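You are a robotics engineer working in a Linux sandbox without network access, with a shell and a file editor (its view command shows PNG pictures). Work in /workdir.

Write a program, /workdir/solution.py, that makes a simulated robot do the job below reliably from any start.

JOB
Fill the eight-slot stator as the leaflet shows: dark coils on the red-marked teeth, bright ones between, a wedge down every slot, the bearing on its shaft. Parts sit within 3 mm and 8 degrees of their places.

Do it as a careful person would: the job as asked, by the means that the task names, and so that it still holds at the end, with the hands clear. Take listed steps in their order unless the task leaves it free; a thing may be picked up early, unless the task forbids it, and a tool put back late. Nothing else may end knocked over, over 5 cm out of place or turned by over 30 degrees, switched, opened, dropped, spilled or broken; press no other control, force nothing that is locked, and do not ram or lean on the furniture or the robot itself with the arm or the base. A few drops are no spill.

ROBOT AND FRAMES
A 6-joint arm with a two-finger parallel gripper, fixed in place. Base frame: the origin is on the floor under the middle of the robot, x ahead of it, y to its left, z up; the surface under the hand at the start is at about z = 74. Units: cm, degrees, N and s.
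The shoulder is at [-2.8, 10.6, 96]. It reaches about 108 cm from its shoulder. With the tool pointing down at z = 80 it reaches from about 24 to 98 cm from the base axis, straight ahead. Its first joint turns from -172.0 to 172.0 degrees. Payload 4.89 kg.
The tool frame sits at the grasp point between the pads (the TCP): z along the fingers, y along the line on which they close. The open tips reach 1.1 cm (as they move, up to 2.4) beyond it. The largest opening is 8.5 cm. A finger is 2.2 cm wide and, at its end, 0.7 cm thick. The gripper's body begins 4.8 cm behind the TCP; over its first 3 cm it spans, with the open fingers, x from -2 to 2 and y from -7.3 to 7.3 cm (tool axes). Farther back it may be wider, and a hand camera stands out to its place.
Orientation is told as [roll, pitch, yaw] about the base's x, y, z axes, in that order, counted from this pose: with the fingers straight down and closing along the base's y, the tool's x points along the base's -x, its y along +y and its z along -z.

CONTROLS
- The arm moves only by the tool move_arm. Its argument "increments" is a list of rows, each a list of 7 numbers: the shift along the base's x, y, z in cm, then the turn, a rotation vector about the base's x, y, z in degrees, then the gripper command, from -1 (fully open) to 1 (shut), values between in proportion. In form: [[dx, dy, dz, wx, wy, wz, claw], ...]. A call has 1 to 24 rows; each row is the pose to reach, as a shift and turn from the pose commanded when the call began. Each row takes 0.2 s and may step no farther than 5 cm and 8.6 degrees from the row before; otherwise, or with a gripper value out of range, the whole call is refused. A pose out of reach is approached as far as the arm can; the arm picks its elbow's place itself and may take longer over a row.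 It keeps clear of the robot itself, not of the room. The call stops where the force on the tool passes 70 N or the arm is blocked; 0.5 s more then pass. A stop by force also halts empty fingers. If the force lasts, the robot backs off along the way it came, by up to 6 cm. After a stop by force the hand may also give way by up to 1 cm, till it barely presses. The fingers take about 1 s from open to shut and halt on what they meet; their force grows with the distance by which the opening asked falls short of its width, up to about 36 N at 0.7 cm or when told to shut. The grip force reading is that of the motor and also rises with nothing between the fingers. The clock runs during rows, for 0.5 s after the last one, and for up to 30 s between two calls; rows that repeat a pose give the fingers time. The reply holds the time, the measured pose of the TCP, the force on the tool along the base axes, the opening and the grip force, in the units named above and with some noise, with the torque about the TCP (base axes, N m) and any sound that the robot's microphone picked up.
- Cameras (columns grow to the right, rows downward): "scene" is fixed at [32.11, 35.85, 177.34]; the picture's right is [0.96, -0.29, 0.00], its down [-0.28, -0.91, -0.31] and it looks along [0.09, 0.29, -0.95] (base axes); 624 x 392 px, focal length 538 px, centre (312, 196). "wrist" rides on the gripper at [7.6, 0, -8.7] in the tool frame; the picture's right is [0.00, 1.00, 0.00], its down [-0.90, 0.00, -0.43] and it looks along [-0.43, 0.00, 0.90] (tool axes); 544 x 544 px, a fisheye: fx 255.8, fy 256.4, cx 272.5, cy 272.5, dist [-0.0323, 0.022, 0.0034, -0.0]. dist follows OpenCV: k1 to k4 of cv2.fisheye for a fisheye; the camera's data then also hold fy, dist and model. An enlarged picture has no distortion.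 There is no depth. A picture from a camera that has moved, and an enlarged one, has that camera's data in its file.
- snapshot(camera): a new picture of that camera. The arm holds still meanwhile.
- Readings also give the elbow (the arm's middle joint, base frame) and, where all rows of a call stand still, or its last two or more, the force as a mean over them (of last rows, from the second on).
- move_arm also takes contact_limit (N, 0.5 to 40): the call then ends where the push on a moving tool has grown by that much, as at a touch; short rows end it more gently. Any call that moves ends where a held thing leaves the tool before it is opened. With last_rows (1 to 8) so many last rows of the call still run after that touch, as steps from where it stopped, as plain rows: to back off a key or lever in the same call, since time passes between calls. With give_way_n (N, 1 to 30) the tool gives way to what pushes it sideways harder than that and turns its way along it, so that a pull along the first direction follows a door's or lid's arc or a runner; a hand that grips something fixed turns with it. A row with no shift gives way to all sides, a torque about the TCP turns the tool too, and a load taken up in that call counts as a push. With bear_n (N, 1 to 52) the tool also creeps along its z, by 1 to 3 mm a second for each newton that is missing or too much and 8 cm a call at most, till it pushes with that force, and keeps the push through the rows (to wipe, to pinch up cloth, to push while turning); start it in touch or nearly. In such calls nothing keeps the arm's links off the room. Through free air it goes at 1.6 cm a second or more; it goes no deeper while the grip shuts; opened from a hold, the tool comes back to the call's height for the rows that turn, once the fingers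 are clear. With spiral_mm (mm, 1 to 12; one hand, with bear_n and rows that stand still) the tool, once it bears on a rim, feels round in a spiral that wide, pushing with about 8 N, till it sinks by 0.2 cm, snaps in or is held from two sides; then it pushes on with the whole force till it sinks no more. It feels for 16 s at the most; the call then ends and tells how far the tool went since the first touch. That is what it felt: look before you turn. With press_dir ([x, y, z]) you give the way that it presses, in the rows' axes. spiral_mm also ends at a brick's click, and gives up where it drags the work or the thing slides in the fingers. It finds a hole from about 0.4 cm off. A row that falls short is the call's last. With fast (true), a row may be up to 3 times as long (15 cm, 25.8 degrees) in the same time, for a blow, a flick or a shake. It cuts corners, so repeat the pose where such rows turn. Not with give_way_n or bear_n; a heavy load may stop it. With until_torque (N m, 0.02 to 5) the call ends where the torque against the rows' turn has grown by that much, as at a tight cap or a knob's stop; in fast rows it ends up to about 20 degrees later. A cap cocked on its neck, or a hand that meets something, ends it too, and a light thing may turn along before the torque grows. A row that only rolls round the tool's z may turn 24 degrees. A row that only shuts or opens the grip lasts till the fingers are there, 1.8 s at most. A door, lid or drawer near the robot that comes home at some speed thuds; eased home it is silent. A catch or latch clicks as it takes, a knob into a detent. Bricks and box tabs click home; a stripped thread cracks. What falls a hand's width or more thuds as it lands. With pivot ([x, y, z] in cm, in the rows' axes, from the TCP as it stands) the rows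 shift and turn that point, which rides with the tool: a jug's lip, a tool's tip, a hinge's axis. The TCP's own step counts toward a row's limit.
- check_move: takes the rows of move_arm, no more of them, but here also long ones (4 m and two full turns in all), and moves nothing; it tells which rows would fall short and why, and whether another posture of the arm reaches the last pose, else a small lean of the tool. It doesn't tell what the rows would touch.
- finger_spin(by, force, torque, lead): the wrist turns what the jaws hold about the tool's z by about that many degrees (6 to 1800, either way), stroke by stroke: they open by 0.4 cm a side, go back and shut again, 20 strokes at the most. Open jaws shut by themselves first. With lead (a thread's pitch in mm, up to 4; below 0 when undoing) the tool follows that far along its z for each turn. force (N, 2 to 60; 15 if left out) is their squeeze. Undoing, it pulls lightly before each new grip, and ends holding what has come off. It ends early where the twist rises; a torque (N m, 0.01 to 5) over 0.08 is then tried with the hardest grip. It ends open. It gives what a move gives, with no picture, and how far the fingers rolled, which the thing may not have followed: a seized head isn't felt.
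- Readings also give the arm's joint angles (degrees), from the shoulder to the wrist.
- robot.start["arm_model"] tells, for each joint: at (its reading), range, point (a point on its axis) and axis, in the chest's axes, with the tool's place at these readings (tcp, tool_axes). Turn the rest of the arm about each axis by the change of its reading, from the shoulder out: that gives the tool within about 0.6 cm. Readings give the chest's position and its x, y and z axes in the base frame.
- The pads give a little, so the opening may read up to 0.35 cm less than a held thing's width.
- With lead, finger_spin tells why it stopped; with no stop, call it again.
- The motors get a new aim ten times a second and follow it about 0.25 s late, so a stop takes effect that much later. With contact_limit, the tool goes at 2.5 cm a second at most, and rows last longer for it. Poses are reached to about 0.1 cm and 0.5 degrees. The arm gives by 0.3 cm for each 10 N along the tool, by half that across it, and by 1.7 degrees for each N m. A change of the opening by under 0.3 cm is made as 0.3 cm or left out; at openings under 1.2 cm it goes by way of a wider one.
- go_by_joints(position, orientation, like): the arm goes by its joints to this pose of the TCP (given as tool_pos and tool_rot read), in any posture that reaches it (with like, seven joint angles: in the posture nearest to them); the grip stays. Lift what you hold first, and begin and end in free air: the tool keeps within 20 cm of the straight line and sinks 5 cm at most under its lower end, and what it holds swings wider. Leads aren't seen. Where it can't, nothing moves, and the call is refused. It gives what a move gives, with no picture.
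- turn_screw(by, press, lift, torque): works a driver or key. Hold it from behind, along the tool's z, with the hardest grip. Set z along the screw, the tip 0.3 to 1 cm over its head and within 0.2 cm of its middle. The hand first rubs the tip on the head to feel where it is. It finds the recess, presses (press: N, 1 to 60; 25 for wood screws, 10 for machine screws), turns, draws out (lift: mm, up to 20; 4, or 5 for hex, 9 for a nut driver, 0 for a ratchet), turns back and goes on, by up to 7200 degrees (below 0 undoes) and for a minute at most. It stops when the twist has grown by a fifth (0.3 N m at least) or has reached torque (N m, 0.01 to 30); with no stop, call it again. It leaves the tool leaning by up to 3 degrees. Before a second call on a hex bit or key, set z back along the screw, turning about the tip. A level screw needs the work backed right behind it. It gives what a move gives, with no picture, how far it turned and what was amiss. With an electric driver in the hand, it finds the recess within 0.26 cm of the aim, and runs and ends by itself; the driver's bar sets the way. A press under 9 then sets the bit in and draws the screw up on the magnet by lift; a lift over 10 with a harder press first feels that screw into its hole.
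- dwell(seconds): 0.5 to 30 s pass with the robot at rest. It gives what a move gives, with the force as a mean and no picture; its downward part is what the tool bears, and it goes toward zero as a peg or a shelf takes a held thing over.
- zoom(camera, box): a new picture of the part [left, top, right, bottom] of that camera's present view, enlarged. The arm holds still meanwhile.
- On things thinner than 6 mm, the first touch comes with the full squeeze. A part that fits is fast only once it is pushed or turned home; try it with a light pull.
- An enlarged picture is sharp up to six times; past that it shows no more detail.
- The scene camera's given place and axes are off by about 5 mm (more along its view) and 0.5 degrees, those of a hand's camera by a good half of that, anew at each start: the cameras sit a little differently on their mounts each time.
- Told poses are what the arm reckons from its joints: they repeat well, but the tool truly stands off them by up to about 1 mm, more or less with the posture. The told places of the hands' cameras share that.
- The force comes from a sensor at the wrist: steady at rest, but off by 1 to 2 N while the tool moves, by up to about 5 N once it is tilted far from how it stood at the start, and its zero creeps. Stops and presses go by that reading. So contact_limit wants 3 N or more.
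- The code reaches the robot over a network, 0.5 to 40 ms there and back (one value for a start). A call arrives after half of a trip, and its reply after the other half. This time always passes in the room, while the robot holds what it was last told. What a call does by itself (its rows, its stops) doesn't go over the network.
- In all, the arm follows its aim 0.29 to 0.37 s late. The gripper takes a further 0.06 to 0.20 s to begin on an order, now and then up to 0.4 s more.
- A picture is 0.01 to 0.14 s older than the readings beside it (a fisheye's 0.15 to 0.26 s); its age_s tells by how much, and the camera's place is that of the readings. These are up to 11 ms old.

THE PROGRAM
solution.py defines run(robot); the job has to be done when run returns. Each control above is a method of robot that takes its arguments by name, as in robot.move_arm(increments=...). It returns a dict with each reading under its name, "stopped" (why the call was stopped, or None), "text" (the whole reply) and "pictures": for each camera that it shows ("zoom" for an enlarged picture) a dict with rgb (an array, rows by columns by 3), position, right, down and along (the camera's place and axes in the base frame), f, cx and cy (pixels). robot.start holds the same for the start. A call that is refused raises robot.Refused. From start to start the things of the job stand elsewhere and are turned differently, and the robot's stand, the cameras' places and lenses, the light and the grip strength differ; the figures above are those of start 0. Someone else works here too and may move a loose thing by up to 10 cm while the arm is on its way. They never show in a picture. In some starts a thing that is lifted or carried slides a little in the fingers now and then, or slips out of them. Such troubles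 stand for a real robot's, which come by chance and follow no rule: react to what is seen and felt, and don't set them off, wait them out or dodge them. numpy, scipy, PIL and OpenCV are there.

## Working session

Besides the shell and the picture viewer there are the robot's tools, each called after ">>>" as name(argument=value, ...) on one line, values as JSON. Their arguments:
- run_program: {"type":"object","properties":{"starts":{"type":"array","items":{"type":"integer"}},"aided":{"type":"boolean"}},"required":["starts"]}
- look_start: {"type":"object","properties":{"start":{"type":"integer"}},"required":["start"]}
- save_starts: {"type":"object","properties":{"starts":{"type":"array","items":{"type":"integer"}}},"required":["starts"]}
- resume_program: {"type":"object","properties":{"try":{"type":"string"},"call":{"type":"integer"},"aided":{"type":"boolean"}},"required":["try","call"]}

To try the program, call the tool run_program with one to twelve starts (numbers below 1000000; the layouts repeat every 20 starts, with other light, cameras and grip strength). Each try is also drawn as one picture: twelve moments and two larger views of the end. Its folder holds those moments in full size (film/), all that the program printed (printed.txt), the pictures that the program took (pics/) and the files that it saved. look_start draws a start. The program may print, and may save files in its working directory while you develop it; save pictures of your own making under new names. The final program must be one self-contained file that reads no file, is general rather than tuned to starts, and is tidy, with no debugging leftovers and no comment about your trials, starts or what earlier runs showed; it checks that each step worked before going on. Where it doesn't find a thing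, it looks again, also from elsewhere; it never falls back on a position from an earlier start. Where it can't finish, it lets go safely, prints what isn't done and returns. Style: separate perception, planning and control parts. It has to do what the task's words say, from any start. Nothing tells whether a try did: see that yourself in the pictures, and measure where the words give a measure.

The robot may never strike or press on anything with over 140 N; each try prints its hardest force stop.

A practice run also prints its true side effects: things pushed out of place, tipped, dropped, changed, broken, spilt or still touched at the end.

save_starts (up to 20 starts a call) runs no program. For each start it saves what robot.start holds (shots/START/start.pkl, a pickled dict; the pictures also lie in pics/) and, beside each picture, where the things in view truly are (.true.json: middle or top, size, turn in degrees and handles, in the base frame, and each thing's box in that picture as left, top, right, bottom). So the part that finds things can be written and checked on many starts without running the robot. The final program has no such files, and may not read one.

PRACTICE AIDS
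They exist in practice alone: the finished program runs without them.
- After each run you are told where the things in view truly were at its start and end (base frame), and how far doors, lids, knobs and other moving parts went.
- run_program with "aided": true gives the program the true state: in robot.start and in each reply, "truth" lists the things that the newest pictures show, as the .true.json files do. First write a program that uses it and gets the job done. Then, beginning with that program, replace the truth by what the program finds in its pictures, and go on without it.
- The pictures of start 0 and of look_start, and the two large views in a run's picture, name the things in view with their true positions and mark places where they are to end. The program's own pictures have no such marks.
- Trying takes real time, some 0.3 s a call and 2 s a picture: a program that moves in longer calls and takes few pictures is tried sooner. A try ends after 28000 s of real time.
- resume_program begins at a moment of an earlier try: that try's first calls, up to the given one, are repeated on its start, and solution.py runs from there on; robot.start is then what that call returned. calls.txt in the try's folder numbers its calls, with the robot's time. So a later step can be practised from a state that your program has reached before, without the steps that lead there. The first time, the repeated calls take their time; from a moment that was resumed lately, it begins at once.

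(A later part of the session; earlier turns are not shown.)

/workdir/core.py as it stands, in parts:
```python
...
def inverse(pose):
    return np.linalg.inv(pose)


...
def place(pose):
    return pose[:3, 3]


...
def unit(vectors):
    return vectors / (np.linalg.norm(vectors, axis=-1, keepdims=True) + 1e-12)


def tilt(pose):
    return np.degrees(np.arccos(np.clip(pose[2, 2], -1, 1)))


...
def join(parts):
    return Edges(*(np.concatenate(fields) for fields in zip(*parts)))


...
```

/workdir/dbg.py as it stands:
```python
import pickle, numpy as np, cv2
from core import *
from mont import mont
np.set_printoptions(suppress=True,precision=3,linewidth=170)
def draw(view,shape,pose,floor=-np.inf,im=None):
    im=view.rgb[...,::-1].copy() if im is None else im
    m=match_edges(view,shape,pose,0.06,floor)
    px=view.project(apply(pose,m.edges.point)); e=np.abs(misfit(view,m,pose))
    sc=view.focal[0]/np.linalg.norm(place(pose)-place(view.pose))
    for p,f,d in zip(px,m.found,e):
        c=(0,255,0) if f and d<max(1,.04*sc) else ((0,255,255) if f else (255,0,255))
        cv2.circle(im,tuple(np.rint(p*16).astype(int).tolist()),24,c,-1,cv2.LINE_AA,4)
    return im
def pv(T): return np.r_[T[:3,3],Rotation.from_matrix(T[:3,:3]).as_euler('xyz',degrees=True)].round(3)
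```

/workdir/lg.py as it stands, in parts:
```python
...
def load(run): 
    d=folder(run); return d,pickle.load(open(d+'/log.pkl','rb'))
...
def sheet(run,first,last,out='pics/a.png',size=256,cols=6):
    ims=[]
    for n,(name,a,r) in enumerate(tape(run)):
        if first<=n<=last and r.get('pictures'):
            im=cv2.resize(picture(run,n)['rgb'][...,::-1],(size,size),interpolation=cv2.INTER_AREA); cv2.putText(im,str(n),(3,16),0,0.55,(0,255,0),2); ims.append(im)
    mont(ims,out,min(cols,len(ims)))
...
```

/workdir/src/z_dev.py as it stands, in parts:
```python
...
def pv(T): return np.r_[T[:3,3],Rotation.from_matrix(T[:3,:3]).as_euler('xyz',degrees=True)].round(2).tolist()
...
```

```bash
cd /workdir; cat src/f_control.py src/z_dev.py; cat lg.py; cat rep2.py; cat r3.sh; ls runs
```

```text
# ======================================================================================
# Control
# ======================================================================================

class Slipped(Exception):
    """The part has left the fingers."""


class Hand:
    """Moves the gripper to absolute poses and keeps its latest readings."""

    FAST, SLOW = 4.5, 0.7       # cm a row
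    TURN = 8.0                  # degrees a row
    ROWS = 21
    SIDE_STIFFNESS = 70.0       # N a cm

    def __init__(self, robot):
        self.robot = robot
        self.read(robot.start)
        self.aim = self.pose
        self.opening = self.gap
        self.held_width = None

    def read(self, reply):
        self.pose = frame(*reply['tool_pos'], *reply['tool_rot'])
        self.force = np.array(reply.get('mean force', reply['contact_force']))
        self.gap = reply['finger_gap']

    def row(self, pose):
        shift, turn = place(pose) - place(self.aim), untwist(pose @ inverse(self.aim))[3:]
        claw = np.clip(1 - 2 * self.opening / MAX_GAP, -1, 1)
        return [float(value) for value in (*shift, *turn, claw)]

    def move(self, *poses, step=FAST, rest=0, **limits):
        """Goes through the poses; False if something stopped it."""
        path = [self.aim]
        for pose in poses:
            path += between(path[-1], pose, step, self.TURN)
        for first in range(1, len(path), self.ROWS):
            batch = path[first:first + self.ROWS]
            if first + self.ROWS >= len(path):
                batch += batch[-1:] * rest
            reply = self.robot.move_arm(increments=[self.row(pose) for pose in batch], **limits)
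            self.read(reply)
            stopped = reply['stopped'] or ('short' if 'out of reach' in reply['text'] else '')
            self.aim = self.aim_after(stopped, batch[-1])
            if self.held_width and ('left the tool' in stopped or not self.spans(self.held_width)):
                self.held_width = None
                raise Slipped
            if stopped:
                return False
        return True

    def aim_after(self, stopped, end):
        """The pose that the robot takes as commanded after a call."""
        if not stopped:
            return end
        if "row's line" not in stopped:
            return self.pose
        line = place(end) - place(self.aim)
        return blend(self.aim, end, (place(self.pose) - place(self.aim)) @ line / (line @ line))

    def shift(self, by, **options):
        return self.move(shifted(self.aim, by), **options)

    def feel(self, pose, step):
        """Goes slowly towards a pose until it touches something; how many cm were left."""
        self.move(pose, step=step, contact_limit=4.0)
        return separation(self.aim, pose)[0]

    def press(self, pose, limit, step=0.22):
        """Steps towards a pose, yielding sideways; True if it met a push of `limit` newtons."""
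        way = unit(place(pose) - place(self.aim))
        unloaded, aside = self.force, np.zeros(3)
        for stop in between(self.aim, pose, step, self.TURN):
            self.move(shifted(stop, aside))
            push = self.force - unloaded
            against = -push @ way
            side = push + against * way
            if against > limit or np.linalg.norm(side) > 12.0:
                note('press', against=against, aside=np.linalg.norm(aside), left=(place(pose) - place(self.pose)) @ way)
                return True
            if np.linalg.norm(side) > 2.0:
                aside += unit(side) * min(0.1, np.linalg.norm(side) / self.SIDE_STIFFNESS)
        note('press', against=against, aside=np.linalg.norm(aside), left=(place(pose) - place(self.pose)) @ way)
        return False

    def spans(self, width):
        return max(0.12, width - 0.55) < self.gap < width + 0.35

    def open(self, gap):
        self.opening, self.held_width = gap, None
        self.move(self.aim, rest=1)

    def grip(self, width):
        """Shuts the fingers; True if they hold something of that width."""
        self.opening = 0.0
        self.move(self.aim, rest=2)
        self.held_width = width if self.spans(width) else None
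        return self.held_width is not None


# ---------------- development footer ----------------
import pickle, time, traceback, json, glob, os
LOG = []; TAPE = []
STATE = {'calls': 0, 'reply': None, 'truth': None, 'pics': [], 'n': 0}
def pv(T): return np.r_[T[:3,3],Rotation.from_matrix(T[:3,:3]).as_euler('xyz',degrees=True)].round(2).tolist()
def plain(v):
    if isinstance(v,(tuple,list)): return [plain(x) for x in v]
    return v
def note(tag, **kw):
    kw = {k: plain(v) for k, v in kw.items()}
    r = STATE['reply'] or {}
    LOG.append(dict(tag=tag, call=STATE['calls'], pics=STATE['pics'], truth=STATE['truth'], reply={k:v for k,v in r.items() if k not in ('pictures','truth','text')}, **kw))
    STATE['pics'] = []
def packed(r):
    r = dict(r)
    if r.get('pictures'): r['pictures'] = {k: {**p, 'rgb': cv2.imencode('.png', np.ascontiguousarray(p['rgb']))[1]} for k, p in r['pictures'].items()}
    return r
def unpacked(r):
    r = dict(r)
    if r.get('pictures'): r['pictures'] = {k: {**p, 'rgb': cv2.imdecode(p['rgb'], 1)} for k, p in r['pictures'].items()}
    return r
class Spy:
    def __init__(s, robot, tape=None, upto=0):
        s._r = robot; s.tape = tape; s.upto = upto; s.Refused = robot.Refused; s.warned = False
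        s.start = unpacked(tape[0][2]) if tape else robot.start
        STATE['truth'] = s.start.get('truth'); TAPE.append(('start', None, packed(s.start)))
    def __getattr__(s, name):
        def g(**kw):
            k = STATE['calls'] + 1
            if k <= s.upto:
                n, a, r = s.tape[k]; r = unpacked(r)
                same = n == name and a.keys() == kw.keys() and all(np.shape(a[x]) == np.shape(kw[x]) and (a[x] == kw[x] if isinstance(a[x], str) else np.allclose(a[x], kw[x], atol=0.05)) for x in a)
                if not same and not s.warned: s.warned = True; print('tape differs at call', k, name, n)
            else:
                r = getattr(s._r, name)(**kw)
            STATE['calls'] = k; TAPE.append((name, kw, packed(r)))
            if r.get('truth') is not None: STATE['truth'] = r['truth']
            if r.get('pictures'): STATE['pics'].append(k)
            if 'tool_pos' in r:
                STATE['reply'] = r
                if r['stopped'] or r.get('sound') or 'leant' in r['text']: note('event', stopped=r['stopped'], text=r['text'])
            return r
        return g
_run = run
def run(robot):
    t = time.time(); tape, upto = None, 0
    if os.path.exists('/workdir/resume.json') and robot.start['time_s'] > 0:
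        c = json.load(open('/workdir/resume.json')); tape, upto = pickle.load(open(f"/workdir/runs/{c['try']}/tape.pkl", 'rb')), c['call']
    if os.path.exists('/workdir/hook.py'): exec(open('/workdir/hook.py').read(), globals())
    try: _run(Spy(robot, tape, upto))
    except Exception: print(traceback.format_exc()[-900:])
    note('end')
    pickle.dump(LOG, open('log.pkl', 'wb')); pickle.dump(TAPE, open('tape.pkl', 'wb'))
    print('real', round(time.time() - t), [(e['call'], e['tag']) for e in LOG if e['tag'] in ('gone','lost','astray') or 'leant' in e.get('text','') or e.get('slid')][:10])
import pickle,sys,json,glob,os
from dbg import *
def folder(run): return run if os.path.isdir(run) else 'runs/'+run
def load(run): 
    d=folder(run); return d,pickle.load(open(d+'/log.pkl','rb'))
_t={}
def tape(d):
    d=folder(d)
    if d not in _t: _t[d]=pickle.load(open(d+'/tape.pkl','rb'))
    return _t[d]
def picture(d,n):
    p=list(tape(d)[n][2]['pictures'].values())[-1]; return {**p,'rgb':cv2.imdecode(p['rgb'],1)}
def view(d,L,n):
    v=View.of(picture(d,n)); s=tape(d)[0][2]; st=View.of(s['pictures']['wrist'])
    e=[e for e in L if e['tag']=='stator'][-1]; mount=e.get('mount',inverse(frame(*s['tool_pos'],*s['tool_rot']))@st.pose)
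    v.pose=shifted(v.pose,-e.get('bias',0*UP)); v.hand=v.pose@inverse(mount); v.pose=v.pose@e['offset']; return v
def sheet(run,first,last,out='pics/a.png',size=256,cols=6):
    ims=[]
    for n,(name,a,r) in enumerate(tape(run)):
        if first<=n<=last and r.get('pictures'):
            im=cv2.resize(picture(run,n)['rgb'][...,::-1],(size,size),interpolation=cv2.INTER_AREA); cv2.putText(im,str(n),(3,16),0,0.55,(0,255,0),2); ims.append(im)
    mont(ims,out,min(cols,len(ims)))
def calls(run,first,last):
    for n,(name,a,r) in enumerate(tape(run)):
        if first<=n<=last:
            if 'tool_pos' in r and name=='move_arm': print(n,len(a['increments']),np.round(a['increments'][-1],2).tolist(),'->',r['tool_pos'],r['tool_rot'],'F',r.get('mean force',r['contact_force']),'g',r['finger_gap'],(r['stopped'] or '')[:60],r.get('sound') or '')
            else: print(n,name)
from lg import *
def report(run,kinds='we',first=0,last=9999):
    d,L=load(run); S=[e for e in L if e['tag']=='stator'][-1]['pose']; arm=Arm(tape(run)[0][2]); o=arm.bearing_of(S)
    B=inverse(frame(*(place(S)-STATOR_HEIGHT*UP),yaw=o+(heading(S[:,0])-o+45)%90-45)); line=''; on=False
    def at(p): q=B@p; return '(%.1f %.1f %.1f up%s)'%(*place(q),''.join(str(min(9,int(abs(x)*10))) for x in q[2,:3]))
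    for e in L:
        t=e['tag']
        if t=='examine': on=e['kind'][:2] in kinds and first<=e['call']<=last
        if not on: continue
        if t=='examine':
            line+=f"\n{e['call']} {e['kind'][:2]}"
            if e['found']:
                p=e['found'][0][0]; tr=[np.linalg.norm(np.array(x['centre'])-place(p)) for x in e['truth'] if x['name'].split()[-1]==e['kind'].split()[-1]]
                line+=f"{at(p)} {e['found'][0][1]:.2f} e{min(tr+[9]):.1f}"
            else: line+=' NONE'
        elif t=='plan': line+=' NOPLAN' if not e['plan'] else f" >{(e['plan'][3] or 'tab').replace(' ','')} a{e['plan'][1]} l{tilt(e['plan'][0]):.0f}/{tilt(e['plan'][4]):.0f}"
        elif t=='grip': line+=f" g{e['reply']['finger_gap']}" if e['ok'] else f" MISS{e['left']:.1f}"
        elif t=='held' and e['slid']: line+=' slid'
        elif t=='enter': line+=f" in{e['out']:.1f}"
        elif t=='felt': line+=f" f{e['out']:.1f}"
        elif t=='down': line+=f" dn{e['left']:.1f}"
        elif t=='search': line+=f" s{len(e['hints'])}"
        elif t in('forced','lost','gone','room','astray','FAILED','drag'): line+=f" {t.upper()}"+(str(e['call']) if t=='lost' else '')
    out=[]
    for l in line.split('\n'):
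        if 'up009' in l and ' >slot' in l and ' 2.' in l and l.count('in')==1 and l.count(' f')==1 and 'LOST' not in l: out.append('.')
        else: out.append('\n'+l.replace(' FORCED',' F'))
    print(''.join(out))
if __name__=='__main__': report(sys.argv[1],sys.argv[2],*map(int,sys.argv[3:]))
python3 rep2.py "$@" | cut -c1-130 | grep -v '^[0-9]* we([^)]*) 0\.[0-6][0-9] e[0-9.]*\( s[0-9]*\)*$' | grep -v '^[0-9]* we([^)]*) [0-9.]* e[0-9.]*$' | grep -v 'NONE\( s[0-9]*\)*$' | grep .
002_start1
004_start2
005_start2
006_start2
007_start2
008_start2
009_start11
009_start13
009_start3
009_start6
009_start7
009_start9
012_start0
013_start0
014_start0
014_start1
014_start5
015_start0
015_start13
015_start3
016_start0
016_start13
016_start7
017_start0
018_start0
018_start13
019_start0
019_start12
019_start13
019_start18
019_start5
019_start7
020_start0
020_start12
020_start13
020_start18
020_start5
020_start7
021_start1
021_start13
021_start16
021_start3
021_start9
022_start1
022_start13
022_start16
022_start3
022_start6
022_start9
```

```bash
cd /workdir; cat > t29.py <<'EOF'
from lg import *
# every wedge entry: how it was held, how the stator was followed, and how far it went
def rep(run,only_bad=True):
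    d,L=load(run); kind=None; seat=None; rows=[]; att=0
    for e in L:
        t=e['tag']
        if t=='examine': kind=e['kind']; ex=e
        if kind!='wedge': continue
        if t=='plan' and e['plan']: seat=e['plan'][3]; hold=e['plan'][2]; att=0; lean=(tilt(e['plan'][0]),tilt(e['plan'][4])); part=e['part']
        if t=='held': h=e
        if t=='holdfit': hf=e
        if t=='stays': st=e
        if t=='grip': g=e['reply']['finger_gap']
        if t=='enter':
            dh=pv(inverse(hold)@h['found'])
            rows.append((e['call'],seat,att,round(e['out'],2),'lean%.0f/%.0f'%lean,'up',np.round(part[2,:2],2).tolist(),'g',g,'hold',dh,round(hf['kept'][1],2),'st',round(st['seen'],2),np.array(pv(st['off']))[[0,1,5]].tolist())); att+=1
    bad=[i for i,r in enumerate(rows) if r[3]>1.5]
    print(run,len(rows),'entries',len(bad),'bad')
    for i,r in enumerate(rows):
        if not only_bad or i in bad or i-1 in bad: print('  ',*r)
for r in sys.argv[1:]: rep(r)
EOF
python3 t29.py 022_start9 022_start16 022_start13 022_start6 022_start1 020_start0 020_start12 020_start13 020_start18 020_start5 020_start7 | cut -c1-170
```

```text
022_start9 14 entries 8 bad
   498 slot 1 0 1.65 lean0/0 up [0.0, 0.01] g 0.29 hold [-0.011 -0.038 -0.083  0.258 -1.024 -0.506] 0.76 st 0.52 [0.007, -0.013, -0.06]
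   542 slot 8 0 2.03 lean0/0 up [-0.0, 0.0] g 0.29 hold [ 0.133  0.05  -0.132  0.051  1.106 -0.452] 0.82 st 0.59 [0.004, 0.022, -0.388]
   556 slot 8 1 1.91 lean0/0 up [-0.0, 0.0] g 0.29 hold [ 0.133  0.046 -0.132 -0.027  1.131 -0.527] 0.79 st 0.57 [0.008, 0.002, 0.019]
   575 slot 8 2 1.38 lean0/0 up [-0.0, 0.0] g 0.29 hold [ 0.131  0.047 -0.134 -0.049  1.019 -0.462] 0.79 st 0.59 [0.009, -0.001, 0.02]
   657 slot 2 0 1.98 lean0/0 up [-0.0, -0.0] g 0.29 hold [-0.025 -0.02  -0.006  0.006 -1.599  0.151] 0.75 st 0.56 [-0.031, 0.024, -0.089]
   672 slot 2 1 1.52 lean0/0 up [-0.0, -0.0] g 0.29 hold [-0.024 -0.024 -0.007 -0.18  -1.574  0.091] 0.72 st 0.54 [0.009, -0.019, -0.031]
   716 slot 7 0 1.89 lean0/0 up [-0.0, 0.0] g 0.29 hold [ 0.14   0.021 -0.066 -0.009  0.311  0.177] 0.75 st 0.62 [-0.004, -0.035, -0.365]
   729 slot 7 1 1.88 lean0/0 up [-0.0, 0.0] g 0.29 hold [ 0.141  0.013 -0.061 -0.039  0.243  0.271] 0.76 st 0.6 [-0.005, 0.008, 0.088]
   747 slot 7 2 1.71 lean0/0 up [-0.0, 0.0] g 0.29 hold [ 0.138  0.021 -0.072 -0.013  0.156  0.253] 0.75 st 0.59 [0.056, -0.01, -0.153]
   1244 slot 7 0 1.43 lean1/1 up [0.01, 0.01] g 0.29 hold [ 0.029 -0.022 -0.069  0.002  0.004  0.166] 0.75 st 0.62 [-0.067, -0.056, -0.01]
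022_start16 18 entries 12 bad
   537 slot 1 0 1.97 lean0/0 up [-0.0, -0.0] g 0.29 hold [-0.066  0.046 -0.028  0.298 -0.572 -0.047] 0.68 st 0.59 [-0.052, -0.1, -0.057]
   551 slot 1 1 1.94 lean0/0 up [-0.0, -0.0] g 0.29 hold [-0.059  0.054 -0.056  0.375 -0.686  0.039] 0.74 st 0.59 [-0.036, 0.028, -0.09]
   570 slot 1 2 1.39 lean0/0 up [-0.0, -0.0] g 0.29 hold [-0.031  0.058 -0.098  0.447 -0.328  0.087] 0.77 st 0.6 [-0.101, -0.06, -0.037]
   615 slot 8 0 1.88 lean0/0 up [-0.0, -0.0] g 0.32 hold [-0.095 -0.036  0.121  0.063  0.62   0.132] 0.66 st 0.56 [0.134, -0.004, -0.021]
   629 slot 8 1 2.01 lean0/0 up [-0.0, -0.0] g 0.32 hold [-0.096 -0.041  0.126  0.006  0.781  0.203] 0.62 st 0.53 [-0.012, 0.009, -0.152]
   647 slot 8 2 1.56 lean0/0 up [-0.0, -0.0] g 0.32 hold [-0.105 -0.045  0.124 -0.108 -0.458  0.249] 0.66 st 0.55 [0.041, -0.095, -0.035]
   774 slot 2 0 1.9 lean0/0 up [0.0, -0.0] g 0.29 hold [-0.199  0.033 -0.051  0.033 -1.153  0.103] 0.69 st 0.57 [0.08, 0.071, -0.023]
   788 slot 2 1 1.9 lean0/0 up [0.0, -0.0] g 0.29 hold [-0.218  0.035 -0.015 -0.003 -1.114  0.127] 0.73 st 0.58 [0.014, 0.013, -0.058]
   807 slot 2 2 1.46 lean0/0 up [0.0, -0.0] g 0.29 hold [-0.221  0.037 -0.011  0.037 -1.093  0.169] 0.73 st 0.59 [0.078, 0.045, -0.026]
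   908 slot 7 0 1.95 lean0/0 up [-0.0, 0.0] g 0.29 hold [-0.078  0.038 -0.034  0.048 -0.061  0.216] 0.71 st 0.6 [-0.007, 0.043, -0.011]
   923 slot 7 1 1.43 lean0/0 up [-0.0, 0.0] g 0.29 hold [-0.076  0.042 -0.038  0.144 -0.086  0.298] 0.7 st 0.6 [0.004, -0.034, 0.066]
   1210 slot 5 0 1.98 lean0/0 up [0.0, 0.0] g 0.29 hold [-0.071  0.034  0.079 -0.098 -1.218  0.291] 0.8 st 0.54 [0.119, -0.019, -0.344]
   1224 slot 5 1 1.97 lean0/0 up [0.0, 0.0] g 0.29 hold [-0.081  0.037  0.1   -0.087 -1.168  0.29 ] 0.79 st 0.53 [-0.008, -0.002, -0.067]
   1242 slot 5 2 1.97 lean0/0 up [0.0, 0.0] g 0.29 hold [-0.084  0.033  0.097 -0.077 -1.186  0.284] 0.78 st 0.54 [0.024, 0.111, -0.064]
   1256 slot 5 3 1.63 lean0/0 up [0.0, 0.0] g 0.29 hold [-0.086  0.033  0.098 -0.111 -1.143  0.234] 0.8 st 0.53 [-0.006, -0.017, -0.003]
   1340 slot 3 0 1.47 lean0/0 up [-0.0, -0.0] g 0.29 hold [-0.127 -0.038  0.019  0.003  0.197  0.129] 0.64 st 0.51 [-0.03, 0.034, 0.049]
022_start13 10 entries 2 bad
   1241 slot 6 0 1.73 lean0/0 up [-0.0, -0.0] g 0.28 hold [ 0.016 -0.06  -0.096  0.22  -1.198 -0.17 ] 0.7 st 0.49 [0.025, -0.093, -0.014]
   1256 slot 6 1 1.72 lean0/0 up [-0.0, -0.0] g 0.28 hold [ 0.022 -0.06  -0.104  0.22  -1.189 -0.186] 0.71 st 0.45 [0.007, -0.018, 0.138]
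   1275 slot 6 2 1.36 lean0/0 up [-0.0, -0.0] g 0.28 hold [ 0.026 -0.064 -0.109  0.221 -1.224 -0.275] 0.72 st 0.46 [0.019, -0.109, -0.124]
022_start6 8 entries 1 bad
   835 slot 8 0 1.65 lean0/0 up [0.01, 0.0] g 0.27 hold [ 0.132  0.014 -0.028  0.233  0.008 -0.093] 0.74 st 0.51 [-0.018, -0.04, 0.071]
   947 slot 2 0 1.5 lean0/0 up [-0.0, 0.0] g 0.27 hold [ 0.055  0.     0.023 -0.065 -0.052 -0.18 ] 0.67 st 0.61 [0.023, 0.095, -0.919]
022_start1 8 entries 3 bad
   791 slot 8 0 1.51 lean0/0 up [0.0, 0.0] g 0.27 hold [ 0.137  0.06   0.01   0.346  0.158 -0.112] 0.76 st 0.52 [-0.121, -0.038, -0.043]
   896 slot 2 0 1.48 lean0/0 up [0.0, 0.0] g 0.27 hold [ 0.039  0.039 -0.018  0.13  -0.84  -0.359] 0.77 st 0.59 [0.182, 0.106, 0.0]
   941 slot 7 0 1.52 lean0/0 up [0.0, 0.0] g 0.27 hold [-0.021  0.047  0.007  0.096 -0.471 -0.132] 0.65 st 0.59 [-0.205, -0.036, 0.043]
   1052 slot 4 0 1.5 lean0/0 up [0.0, 0.0] g 0.27 hold [-0.052  0.062 -0.019  0.409 -0.362  0.053] 0.75 st 0.58 [0.048, 0.054, -0.016]
   1219 slot 3 0 1.56 lean0/0 up [-0.0, 0.01] g 0.27 hold [ 0.111  0.054  0.027  0.204  0.041 -0.07 ] 0.63 st 0.48 [0.133, 0.11, 0.043]
   1264 slot 6 0 1.46 lean0/0 up [-0.0, 0.0] g 0.27 hold [-0.064  0.05  -0.04  -0.075 -0.153 -0.091] 0.66 st 0.51 [-0.102, -0.189, -0.036]
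020_start0 0 entries 0 badTraceback (most recent call last):
  File "/workdir/t29.py", line 21, in <module>
    for r in sys.argv[1:]: rep(r)
                           ~~~^^^
  File "/workdir/t29.py", line 16, in rep
    rows.append((e['call'],seat,att,round(e['out'],2),'lean%.0f/%.0f'%lean,'up',np.round(part[2,:2],2).tolist(),'g',g,'hold',dh,round(hf['kept'][1],2),'st',round(st['seen'],2),np.array(pv(st['off']))[[0,1,5]].tolist())); att+=1
                                                                                                                                                                                            ~~^^^^^^^
KeyError: 'off'
```

```bash
cd /workdir; python3 - <<'EOF'
from lg import *
d,L=load('022_start16')
e=[e for e in L if e['tag']=='held' and e['kind']=='wedge'][1]
print(e['call'])
for x in e['truth']: print({k:v for k,v in x.items() if k not in('box',)})
e=[e for e in L if e['tag']=='stays' and e['call']>e['call']-1 and e['call']>520][0]
print(e['call'],[ (x['name'],x['centre']) for x in e['truth']])
EOF
sed -n 1,200p t23.py | head -30
```

```text
540
{'name': 'dark running coil', 'centre': [57.8, 21.2, 82.1], 'size': [1.6, 2.6, 4.4], 'yaw': -89.0, 'tilt': 0, 'foot_top_z': [79.9, 84.3]}
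{'name': 'broad bamboo wedge', 'centre': [63.1, 19.2, 87.6], 'size': [0.3, 3.8, 3.2], 'yaw': 25.0, 'tilt': 1, 'foot_top_z': [86.0, 89.2]}
{'name': 'bright starting coil', 'centre': [55.1, 13.9, 82.1], 'size': [1.6, 2.6, 4.4], 'yaw': 46.0, 'tilt': 0, 'foot_top_z': [79.9, 84.3]}
{'name': 'broad bamboo wedge', 'centre': [56.5, -4.0, 76.8], 'size': [0.3, 3.8, 3.2], 'yaw': 0.0, 'tilt': 0, 'foot_top_z': [75.2, 78.4]}
{'name': 'dark running coil', 'centre': [58.1, 12.8, 82.1], 'size': [1.6, 2.6, 4.4], 'yaw': 91.0, 'tilt': 0, 'foot_top_z': [79.9, 84.3]}
{'name': 'broad bamboo wedge', 'centre': [56.5, -9.0, 76.8], 'size': [0.3, 3.8, 3.2], 'yaw': 0.0, 'tilt': 0, 'foot_top_z': [75.2, 78.4]}
{'name': 'bright starting coil', 'centre': [61.0, 14.1, 82.1], 'size': [1.6, 2.6, 4.4], 'yaw': -44.0, 'tilt': 0, 'foot_top_z': [79.9, 84.3]}
{'name': 'broad bamboo wedge', 'centre': [56.5, -14.0, 76.8], 'size': [0.3, 3.8, 3.2], 'yaw': 0.0, 'tilt': 0, 'foot_top_z': [75.2, 78.4]}
{'name': 'dark running coil', 'centre': [62.2, 17.1, 82.1], 'size': [1.6, 2.6, 4.4], 'yaw': 1.0, 'tilt': 0, 'foot_top_z': [79.9, 84.3]}
{'name': 'broad bamboo wedge', 'centre': [63.5, 1.0, 76.8], 'size': [0.3, 3.8, 3.2], 'yaw': 0.0, 'tilt': 0, 'foot_top_z': [75.2, 78.4]}
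{'name': 'bright starting coil', 'centre': [54.9, 19.9, 82.1], 'size': [1.6, 2.6, 4.4], 'yaw': -44.0, 'tilt': 0, 'foot_top_z': [79.9, 84.3]}
{'name': 'broad bamboo wedge', 'centre': [63.5, -4.0, 76.8], 'size': [0.3, 3.8, 3.2], 'yaw': 0.0, 'tilt': 0, 'foot_top_z': [75.2, 78.4]}
{'name': 'dark running coil', 'centre': [53.8, 16.9, 82.1], 'size': [1.6, 2.6, 4.4], 'yaw': 1.0, 'tilt': 0, 'foot_top_z': [79.9, 84.3]}
{'name': 'broad bamboo wedge', 'centre': [63.5, -9.0, 76.8], 'size': [0.3, 3.8, 3.2], 'yaw': 0.0, 'tilt': 0, 'foot_top_z': [75.2, 78.4]}
{'name': 'bright starting coil', 'centre': [60.9, 20.0, 82.1], 'size': [1.6, 2.6, 4.4], 'yaw': 46.0, 'tilt': 0, 'foot_top_z': [79.9, 84.3]}
{'name': 'broad bamboo wedge', 'centre': [63.5, -14.0, 76.8], 'size': [0.3, 3.8, 3.2], 'yaw': 0.0, 'tilt': 0, 'foot_top_z': [75.2, 78.4]}
527 [('dark running coil', [57.8, 21.2, 82.1]), ('broad bamboo wedge', [63.1, 19.2, 87.6]), ('bright starting coil', [55.1, 13.9, 82.1]), ('broad bamboo wedge', [56.5, -4.0, 76.8]), ('dark running coil', [58.1, 12.8, 82.1]), ('broad bamboo wedge', [56.5, -9.0, 76.8]), ('bright starting coil', [61.0, 14.1, 82.1]), ('broad bamboo wedge', [56.5, -14.0, 76.8]), ('dark running coil', [62.2, 17.1, 82.1]), ('broad bamboo wedge', [63.5, 1.0, 76.8]), ('bright starting coil', [54.9, 19.9, 82.1]), ('broad bamboo wedge', [63.5, -4.0, 76.8]), ('dark running coil', [53.8, 16.9, 82.1]), ('broad bamboo wedge', [63.5, -9.0, 76.8]), ('bright starting coil', [60.9, 20.0, 82.1]), ('broad bamboo wedge', [63.5, -14.0, 76.8])]
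from lg import *
def bench(run):
    d,L=load(run); S=[e for e in L if e['tag']=='stator'][-1]['pose']; arm=Arm(tape(run)[0][2]); o=arm.bearing_of(S)
    return inverse(frame(*(place(S)-STATOR_HEIGHT*UP),yaw=o+(heading(S[:,0])-o+45)%90-45))
def loose(run,call,name='wedge'):
    B=bench(run); out=[]
    for x in tape(run)[call][2].get('truth') or []:
        if name in x['name']:
            p=apply(B,x['centre']); out.append((x['name'],p.round(1).tolist(),np.round(x['size'],1).tolist()))
    return out
if __name__=='__main__':
    for run,c in (('021_start9',555),('021_start9',557),('021_start16',764),('021_start16',772),('021_start16',774)):
        while not tape(run)[c][2].get('pictures'): c+=1
        print(run,c,[(n[-1],p,s) for n,p,s in loose(run,c) if abs(p[2]-2.8)>0.1])
    print(tape('021_start9')[555][2]['truth'][0] if tape('021_start9')[555][2].get('truth') else None)
```

```bash
cd /workdir; cat > t29.py <<'EOF'
from lg import *
# per slot: sequence of entry results, hold y, which way the hand's y points radially
def rep(run):
    d,L=load(run); kind=None; out=[]; S=None
    for e in L:
        t=e['tag']
        if t=='stator': S=e['pose']; off=e['offset']
        if t=='examine': kind=e['kind']
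        if kind!='wedge': continue
        if t=='plan' and e['plan']: seat=e['plan'][3]; hold=e['plan'][2]; H=e['plan'][4]; new=True
        if t=='held': h=e
        if t=='enter':
            o=unit((place(H)-place(S))*(1,1,0)); sg=np.sign(H[:3,1]@o)
            if new: out.append('\n   %s y%+d holdy%+.3f:'%(seat[-1],sg,place(h['found'])[1]-0)); new=False
            out[-1]+=' %.2f'%e['out']
    print(run,'camoff',pv(off),''.join(o.replace('\n   ',' | ') for o in out))
for r in sys.argv[1:]:
    try: rep(r)
    except Exception as x: print(r,'err',repr(x)[:50])
EOF
python3 t29.py 019_start0 019_start12 019_start13 019_start18 019_start5 019_start7 020_start12 020_start13 020_start18 020_start5 020_start7 021_start1 021_start13 021_start16 021_start3 021_start9 022_start1 022_start13 022_start16 022_start3 022_start6 022_start9 | sed 's/holdy//g' | cut -c1-520
```

```text
019_start0 camoff [ 0.095  0.264  0.101  0.086  0.006 -0.22 ] 
019_start12 camoff [-0.076 -0.184 -0.22  -0.057  0.272  0.095] 
019_start13 camoff [ 0.157  0.183  0.089  0.218 -0.854  0.564] 
019_start18 camoff [ 0.009  0.063  0.241 -0.066  0.348  0.052] 
019_start5 camoff [ 0.029 -0.27   0.71  -0.147 -0.019  0.103] 
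019_start7 camoff [-0.125 -0.15  -0.222  0.194  0.416 -0.339] 
020_start12 camoff [-0.039 -0.187 -0.225 -0.084  0.146  0.146]  | 1 y+1 +0.000: 1.32 | 8 y+1 +0.004: 1.41 | 2 y+1 -0.001: 1.36 | 7 y-1 +0.002: 1.30 | 4 y-1 -0.000: 1.41 | 5 y-1 -0.002: 1.48 | 3 y+1 +0.002: 1.53 | 6 y-1 +0.000: 1.62
020_start13 camoff [ 0.159  0.201  0.082  0.242 -0.799  0.427] 
020_start18 camoff [ 0.015  0.065  0.226 -0.064  0.414 -0.171]  | 1 y+1 +0.014: 1.43 | 8 y-1 +0.023: 1.59 | 2 y-1 +0.016: 1.63 | 7 y-1 +0.019: 1.54 | 5 y-1 +0.012: 1.53 | 4 y+1 +0.026: 1.61 | 3 y+1 +0.021: 2.17 1.58 | 6 y+1 +0.017: 1.52
020_start5 camoff [-0.018 -0.27   0.729 -0.126  0.182 -0.089]  | 8 y-1 +0.027: 1.88 1.81 1.41 | 1 y+1 +0.014: 1.54 | 7 y-1 +0.017: 1.77 | 2 y+1 +0.009: 1.44 | 4 y+1 +0.026: 2.11 1.48 | 5 y-1 +0.007: 1.45 | 6 y+1 +0.022: 1.48 | 3 y+1 +0.022: 1.45
020_start7 camoff [-0.141 -0.161 -0.195  0.211  0.437 -0.279]  | 1 y+1 +0.036: 2.07 1.45 | 8 y+1 +0.034: 1.43 | 2 y+1 +0.038: 1.48 | 7 y+1 +0.043: 1.44 | 4 y+1 +0.048: 1.67 | 5 y+1 +0.064: 1.46 | 3 y+1 +0.038: 1.98 1.63 | 6 y-1 +0.036: 2.02 2.04 1.87 2.04 1.50
021_start1 camoff [ 0.075 -0.062  0.546  0.045  0.551 -0.058]  | 1 y-1 +0.043: 1.52 | 7 y+1 +0.032: 2.61 | 2 y+1 +0.014: 1.50 | 7 y-1 +0.032: 1.51 | 5 y-1 +0.050: 1.82 1.84 1.83 2.09 1.79 | 4 y-1 +0.028: 1.38 | 4 y+1 +0.028: 2.08 1.28 | 4 y+1 +0.040: 1.55 | 3 y+1 +0.043: 1.64
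021_start13 camoff [ 0.163  0.192  0.096  0.241 -0.815  0.482]  | 1 y-1 -0.061: 1.75
021_start16 camoff [-0.041 -0.046 -0.1    0.138  0.534 -0.624]  | 1 y+1 +0.013: 1.42 | 2 y-1 +0.054: 2.00 1.94 | 2 y-1 +0.009: 2.02 2.03 | 2 y+1 +0.033: 2.04 2.06 2.06 2.11 2.16 2.09 2.13 | 2 y+1 +0.015: 2.11 2.02 2.10 2.04 2.07 2.07 2.00 | 2 y+1 +0.009: 2.11 2.03 2.07 2.04 1.39 | 2 y+1 +0.032: 2.08 2.07 2.13 2.14 2.07 2.11 2.13 | 2 y+1 +0.017: 1.97 1.94 1.91 1.19 | 2 y+1 +0.017: 2.17 2.08 2.06 2.08 2.03 2.03 2.01 | 8 y-1 +0.019: 1.38 | 2 y+1 +0.009: 1.02 | 7 y+1 +0.019: 1.47 | 7 y+1 +0.033: 2.09 1.42
021_start3 camoff [-0.051 -0.015  0.012  0.023 -0.107  0.206]  | 2 y+1 +0.007: 1.86 2.01 1.95 1.98 1.92 2.13 2.10 | 2 y+1 +0.036: 1.98 1.99 | 1 y+1 +0.018: 0.80 | 7 y-1 -0.032: 1.93 1.98 | 7 y-1 -0.003: 1.54 | 2 y-1 +0.087: 2.06 | 2 y+1 +0.063: 2.02 2.02 2.03 2.10 2.02 2.09 2.06 | 2 y+1 +0.073: 2.08 2.08 2.00 2.04 2.11 2.03 1.91 | 2 y+1 +0.074: 2.02 2.03 2.06 2.03 2.13 2.12 1.91 | 2 y+1 +0.072: 2.10 2.11 2.06 2.11 2.12 2.08 2.11 | 2 y+1 +0.060: 2.12 2.09 2.09 2.10 2.01 2.06 2.03 | 2 y+1 +0.022: 1.41 | 4 y+1 +0.043:
021_start9 camoff [ 0.087 -0.256 -0.083 -0.074  0.062  0.062]  | 1 y+1 -0.030: 1.37 | 2 y-1 -0.067: 1.93 1.88 1.89 2.09 1.91 1.90 2.09 | 7 y-1 -0.025: 1.95 1.94 1.93 1.91 1.50 | 8 y-1 -0.027: 1.42 | 2 y+1 -0.019: 1.38 | 4 y-1 -0.052: 2.01 1.38 | 5 y-1 -0.020: 2.09 2.09 2.10 2.10 1.88 2.12 2.03 | 3 y-1 +0.008: 1.55 | 3 y-1 +0.031: 1.72 | 3 y-1 +0.053: 1.98 1.99 1.41 | 3 y-1 -0.020: 2.10 2.04 2.05 2.01 2.10 2.07 2.06 | 5 y+1 -0.024: 1.56
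022_start1 camoff [ 0.037 -0.071  0.543  0.015  0.845 -0.497]  | 1 y-1 +0.060: 1.44 | 8 y-1 +0.060: 1.51 | 2 y+1 +0.039: 1.48 | 7 y-1 +0.047: 1.52 | 4 y+1 +0.062: 1.50 | 5 y+1 +0.054: 1.41 | 3 y+1 +0.054: 1.56 | 6 y+1 +0.050: 1.46
022_start13 camoff [ 0.135  0.184  0.095  0.225 -0.663  0.283]  | 1 y-1 -0.049: 1.50 | 8 y-1 -0.054: 1.30 | 2 y+1 -0.063: 1.42 | 7 y-1 -0.059: 1.42 | 5 y+1 -0.049: 1.44 | 4 y-1 -0.076: 1.39 | 3 y+1 -0.058: 1.47 | 6 y-1 -0.060: 1.73 1.72 1.36
022_start16 camoff [-0.035 -0.055 -0.116  0.108  0.573 -0.776]  | 1 y-1 +0.046: 1.97 1.94 1.39 | 8 y+1 +0.036: 1.88 2.01 1.56 | 2 y+1 +0.033: 1.90 1.90 1.46 | 7 y-1 +0.038: 1.95 1.43 | 4 y+1 +0.045: 1.45 | 5 y-1 +0.034: 1.98 1.97 1.97 1.63 | 3 y+1 +0.038: 1.47 | 6 y-1 +0.033: 1.46
022_start3 camoff [-0.042 -0.001  0.004  0.039 -0.248  0.507]  | 1 y+1 +0.005: 1.36 | 8 y+1 -0.013: 1.82 | 8 y-1 +0.021: 1.95 1.97 2.07 1.96 1.70 | 8 y-1 +0.023: 1.69 | 8 y-1 +0.022: 1.71 | 8 y-1 +0.022: 1.93 1.93 1.65 | 8 y-1 +0.020: 1.34 | 2 y-1 +0.009: 1.56 | 7 y-1 +0.003: 1.99 1.88 1.97 1.81 1.60 | 5 y-1 -0.011: 1.35 | 4 y+1 +0.010: 1.99 1.47
022_start6 camoff [ 0.02  -0.006  0.278  0.008  0.522 -0.313]  | 1 y-1 +0.018: 1.47 | 8 y-1 +0.014: 1.65 | 2 y+1 +0.000: 1.50 | 7 y-1 +0.006: 1.40 | 4 y+1 +0.018: 1.48 | 5 y-1 -0.002: 1.37 | 3 y+1 +0.001: 1.45 | 6 y-1 -0.004: 1.48
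022_start9 camoff [ 0.078 -0.248 -0.071 -0.052  0.12   0.003]  | 1 y+1 -0.038: 1.65 | 8 y+1 -0.050: 2.03 1.91 1.38 | 2 y+1 -0.020: 1.98 1.52 | 7 y-1 -0.021: 1.89 1.88 1.71 | 7 y-1 -0.022: 1.43 | 5 y-1 -0.043: 1.48 | 4 y-1 -0.034: 1.37 | 3 y+1 -0.024: 1.41 | 6 y-1 -0.025: 1.50
```

```bash
cd /workdir; cat > t30.py <<'EOF'
from lg import *
rows=[]
for run in sys.argv[1:]:
    d,L=load(run); kind=None; pend=None
    for e in L:
        t=e['tag']
        if t=='examine': kind=e['kind']; pend=None
        if kind!='wedge': continue
        if t=='press': pr=e
        if t=='enter':
            pend=[run[2:],e['call'],round(e['out'],2),round(pr['against'],1),round(pr['aside'],2),round(pr['left'],2)]
            if e['out']<1.87: rows.append(pend)
        if t=='felt' and pend: pend.append('f%.1f'%e['out'])
rows.sort(key=lambda r:r[2])
for r in rows:
    if r[2]>1.52 or len(r)!=7 or r[6] not in('f0.0','f-0.0','f0.1','f-0.1'): print(*r)
print(np.percentile([r[3] for r in rows if r[2]<1.52],[5,25,50,75,95]),len(rows))
EOF
python3 t30.py 020_start12 020_start18 020_start5 020_start7 021_start1 021_start13 021_start16 021_start3 021_start9 022_start1 022_start13 022_start16 022_start3 022_start6 022_start9
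python3 - <<'EOF'
from lg import *
sheet('022_start16',522,575,size=420,cols=4)
EOF
```

```text
1_start16 2227 1.42 0.7 0.0 -0.05 f-0.4
0_start12 642 1.53 0.1 0.0 0.14 f-0.0
0_start18 565 1.53 -1.0 0.0 0.14 f0.0
0_start18 518 1.54 -0.8 0.03 0.12 f0.0
0_start5 448 1.54 4.0 0.0 0.11 f0.1
1_start3 1078 1.54 0.1 0.0 0.04 f-0.0
1_start1 1148 1.55 2.0 0.0 0.11 f0.1
1_start9 1456 1.55 1.0 0.0 0.07 f-0.0
1_start9 2031 1.56 0.2 0.0 0.05 f0.1
2_start1 1219 1.56 3.5 0.0 0.13 f0.1
2_start16 647 1.56 2.6 0.06 0.03 f0.0
2_start3 3040 1.56 0.0 0.0 0.07 f-0.0
0_start18 679 1.58 -0.4 0.0 0.15 f-0.0
0_start18 423 1.59 3.7 0.0 0.22 f0.0
2_start3 3294 1.6 2.7 0.0 0.22 f-0.0
0_start18 614 1.61 0.9 0.05 0.24 f-0.0
0_start12 689 1.62 -0.2 0.0 0.14 f0.0
0_start18 470 1.63 2.9 0.05 0.33 f0.0
0_start7 773 1.63 4.6 0.0 0.22 f0.1
2_start16 1256 1.63 2.0 0.0 0.11 f0.0
1_start1 1193 1.64 3.5 0.03 0.28 f0.1
2_start3 2641 1.65 7.9 0.07 0.34 f1.8 f1.6
2_start6 835 1.65 4.5 0.03 0.29 f0.0
2_start9 498 1.65 6.5 0.0 0.31 f0.1
0_start7 665 1.67 6.6 0.0 0.22 f0.1
2_start3 1839 1.69 8.6 0.0 0.41 f1.8 f1.7
2_start3 1604 1.7 7.7 0.04 0.36 f1.8 f1.7
2_start3 2196 1.71 8.1 0.0 0.4 f1.8 f1.7
2_start9 747 1.71 7.5 0.0 0.38 f1.9 f1.8
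1_start9 1533 1.72 0.6 0.0 0.02 f-0.0
2_start13 1256 1.72 8.7 0.0 0.41
2_start13 1241 1.73 8.8 0.0 0.41
1_start13 673 1.75 9.1 0.0 0.96 f1.8 f1.7 f1.7 f1.6
0_start5 493 1.77 9.3 0.0 0.33 f1.9 f1.8 f-0.0
1_start1 940 1.79 1.6 0.0 0.05 f0.1
0_start5 388 1.81 7.9 0.0 0.48
2_start3 3279 1.81 5.9 0.03 0.42
1_start1 884 1.82 1.3 0.0 0.03
2_start3 1320 1.82 9.1 0.0 0.55 f2.0 f1.8
1_start1 914 1.83 1.7 0.0 0.1
1_start1 897 1.84 2.8 0.0 0.12
1_start3 692 1.86 0.5 0.0 -0.03
0_start7 875 1.87 8.5 0.08 0.43
[-0.14  0.4   1.1   2.4   3.72] 123
```

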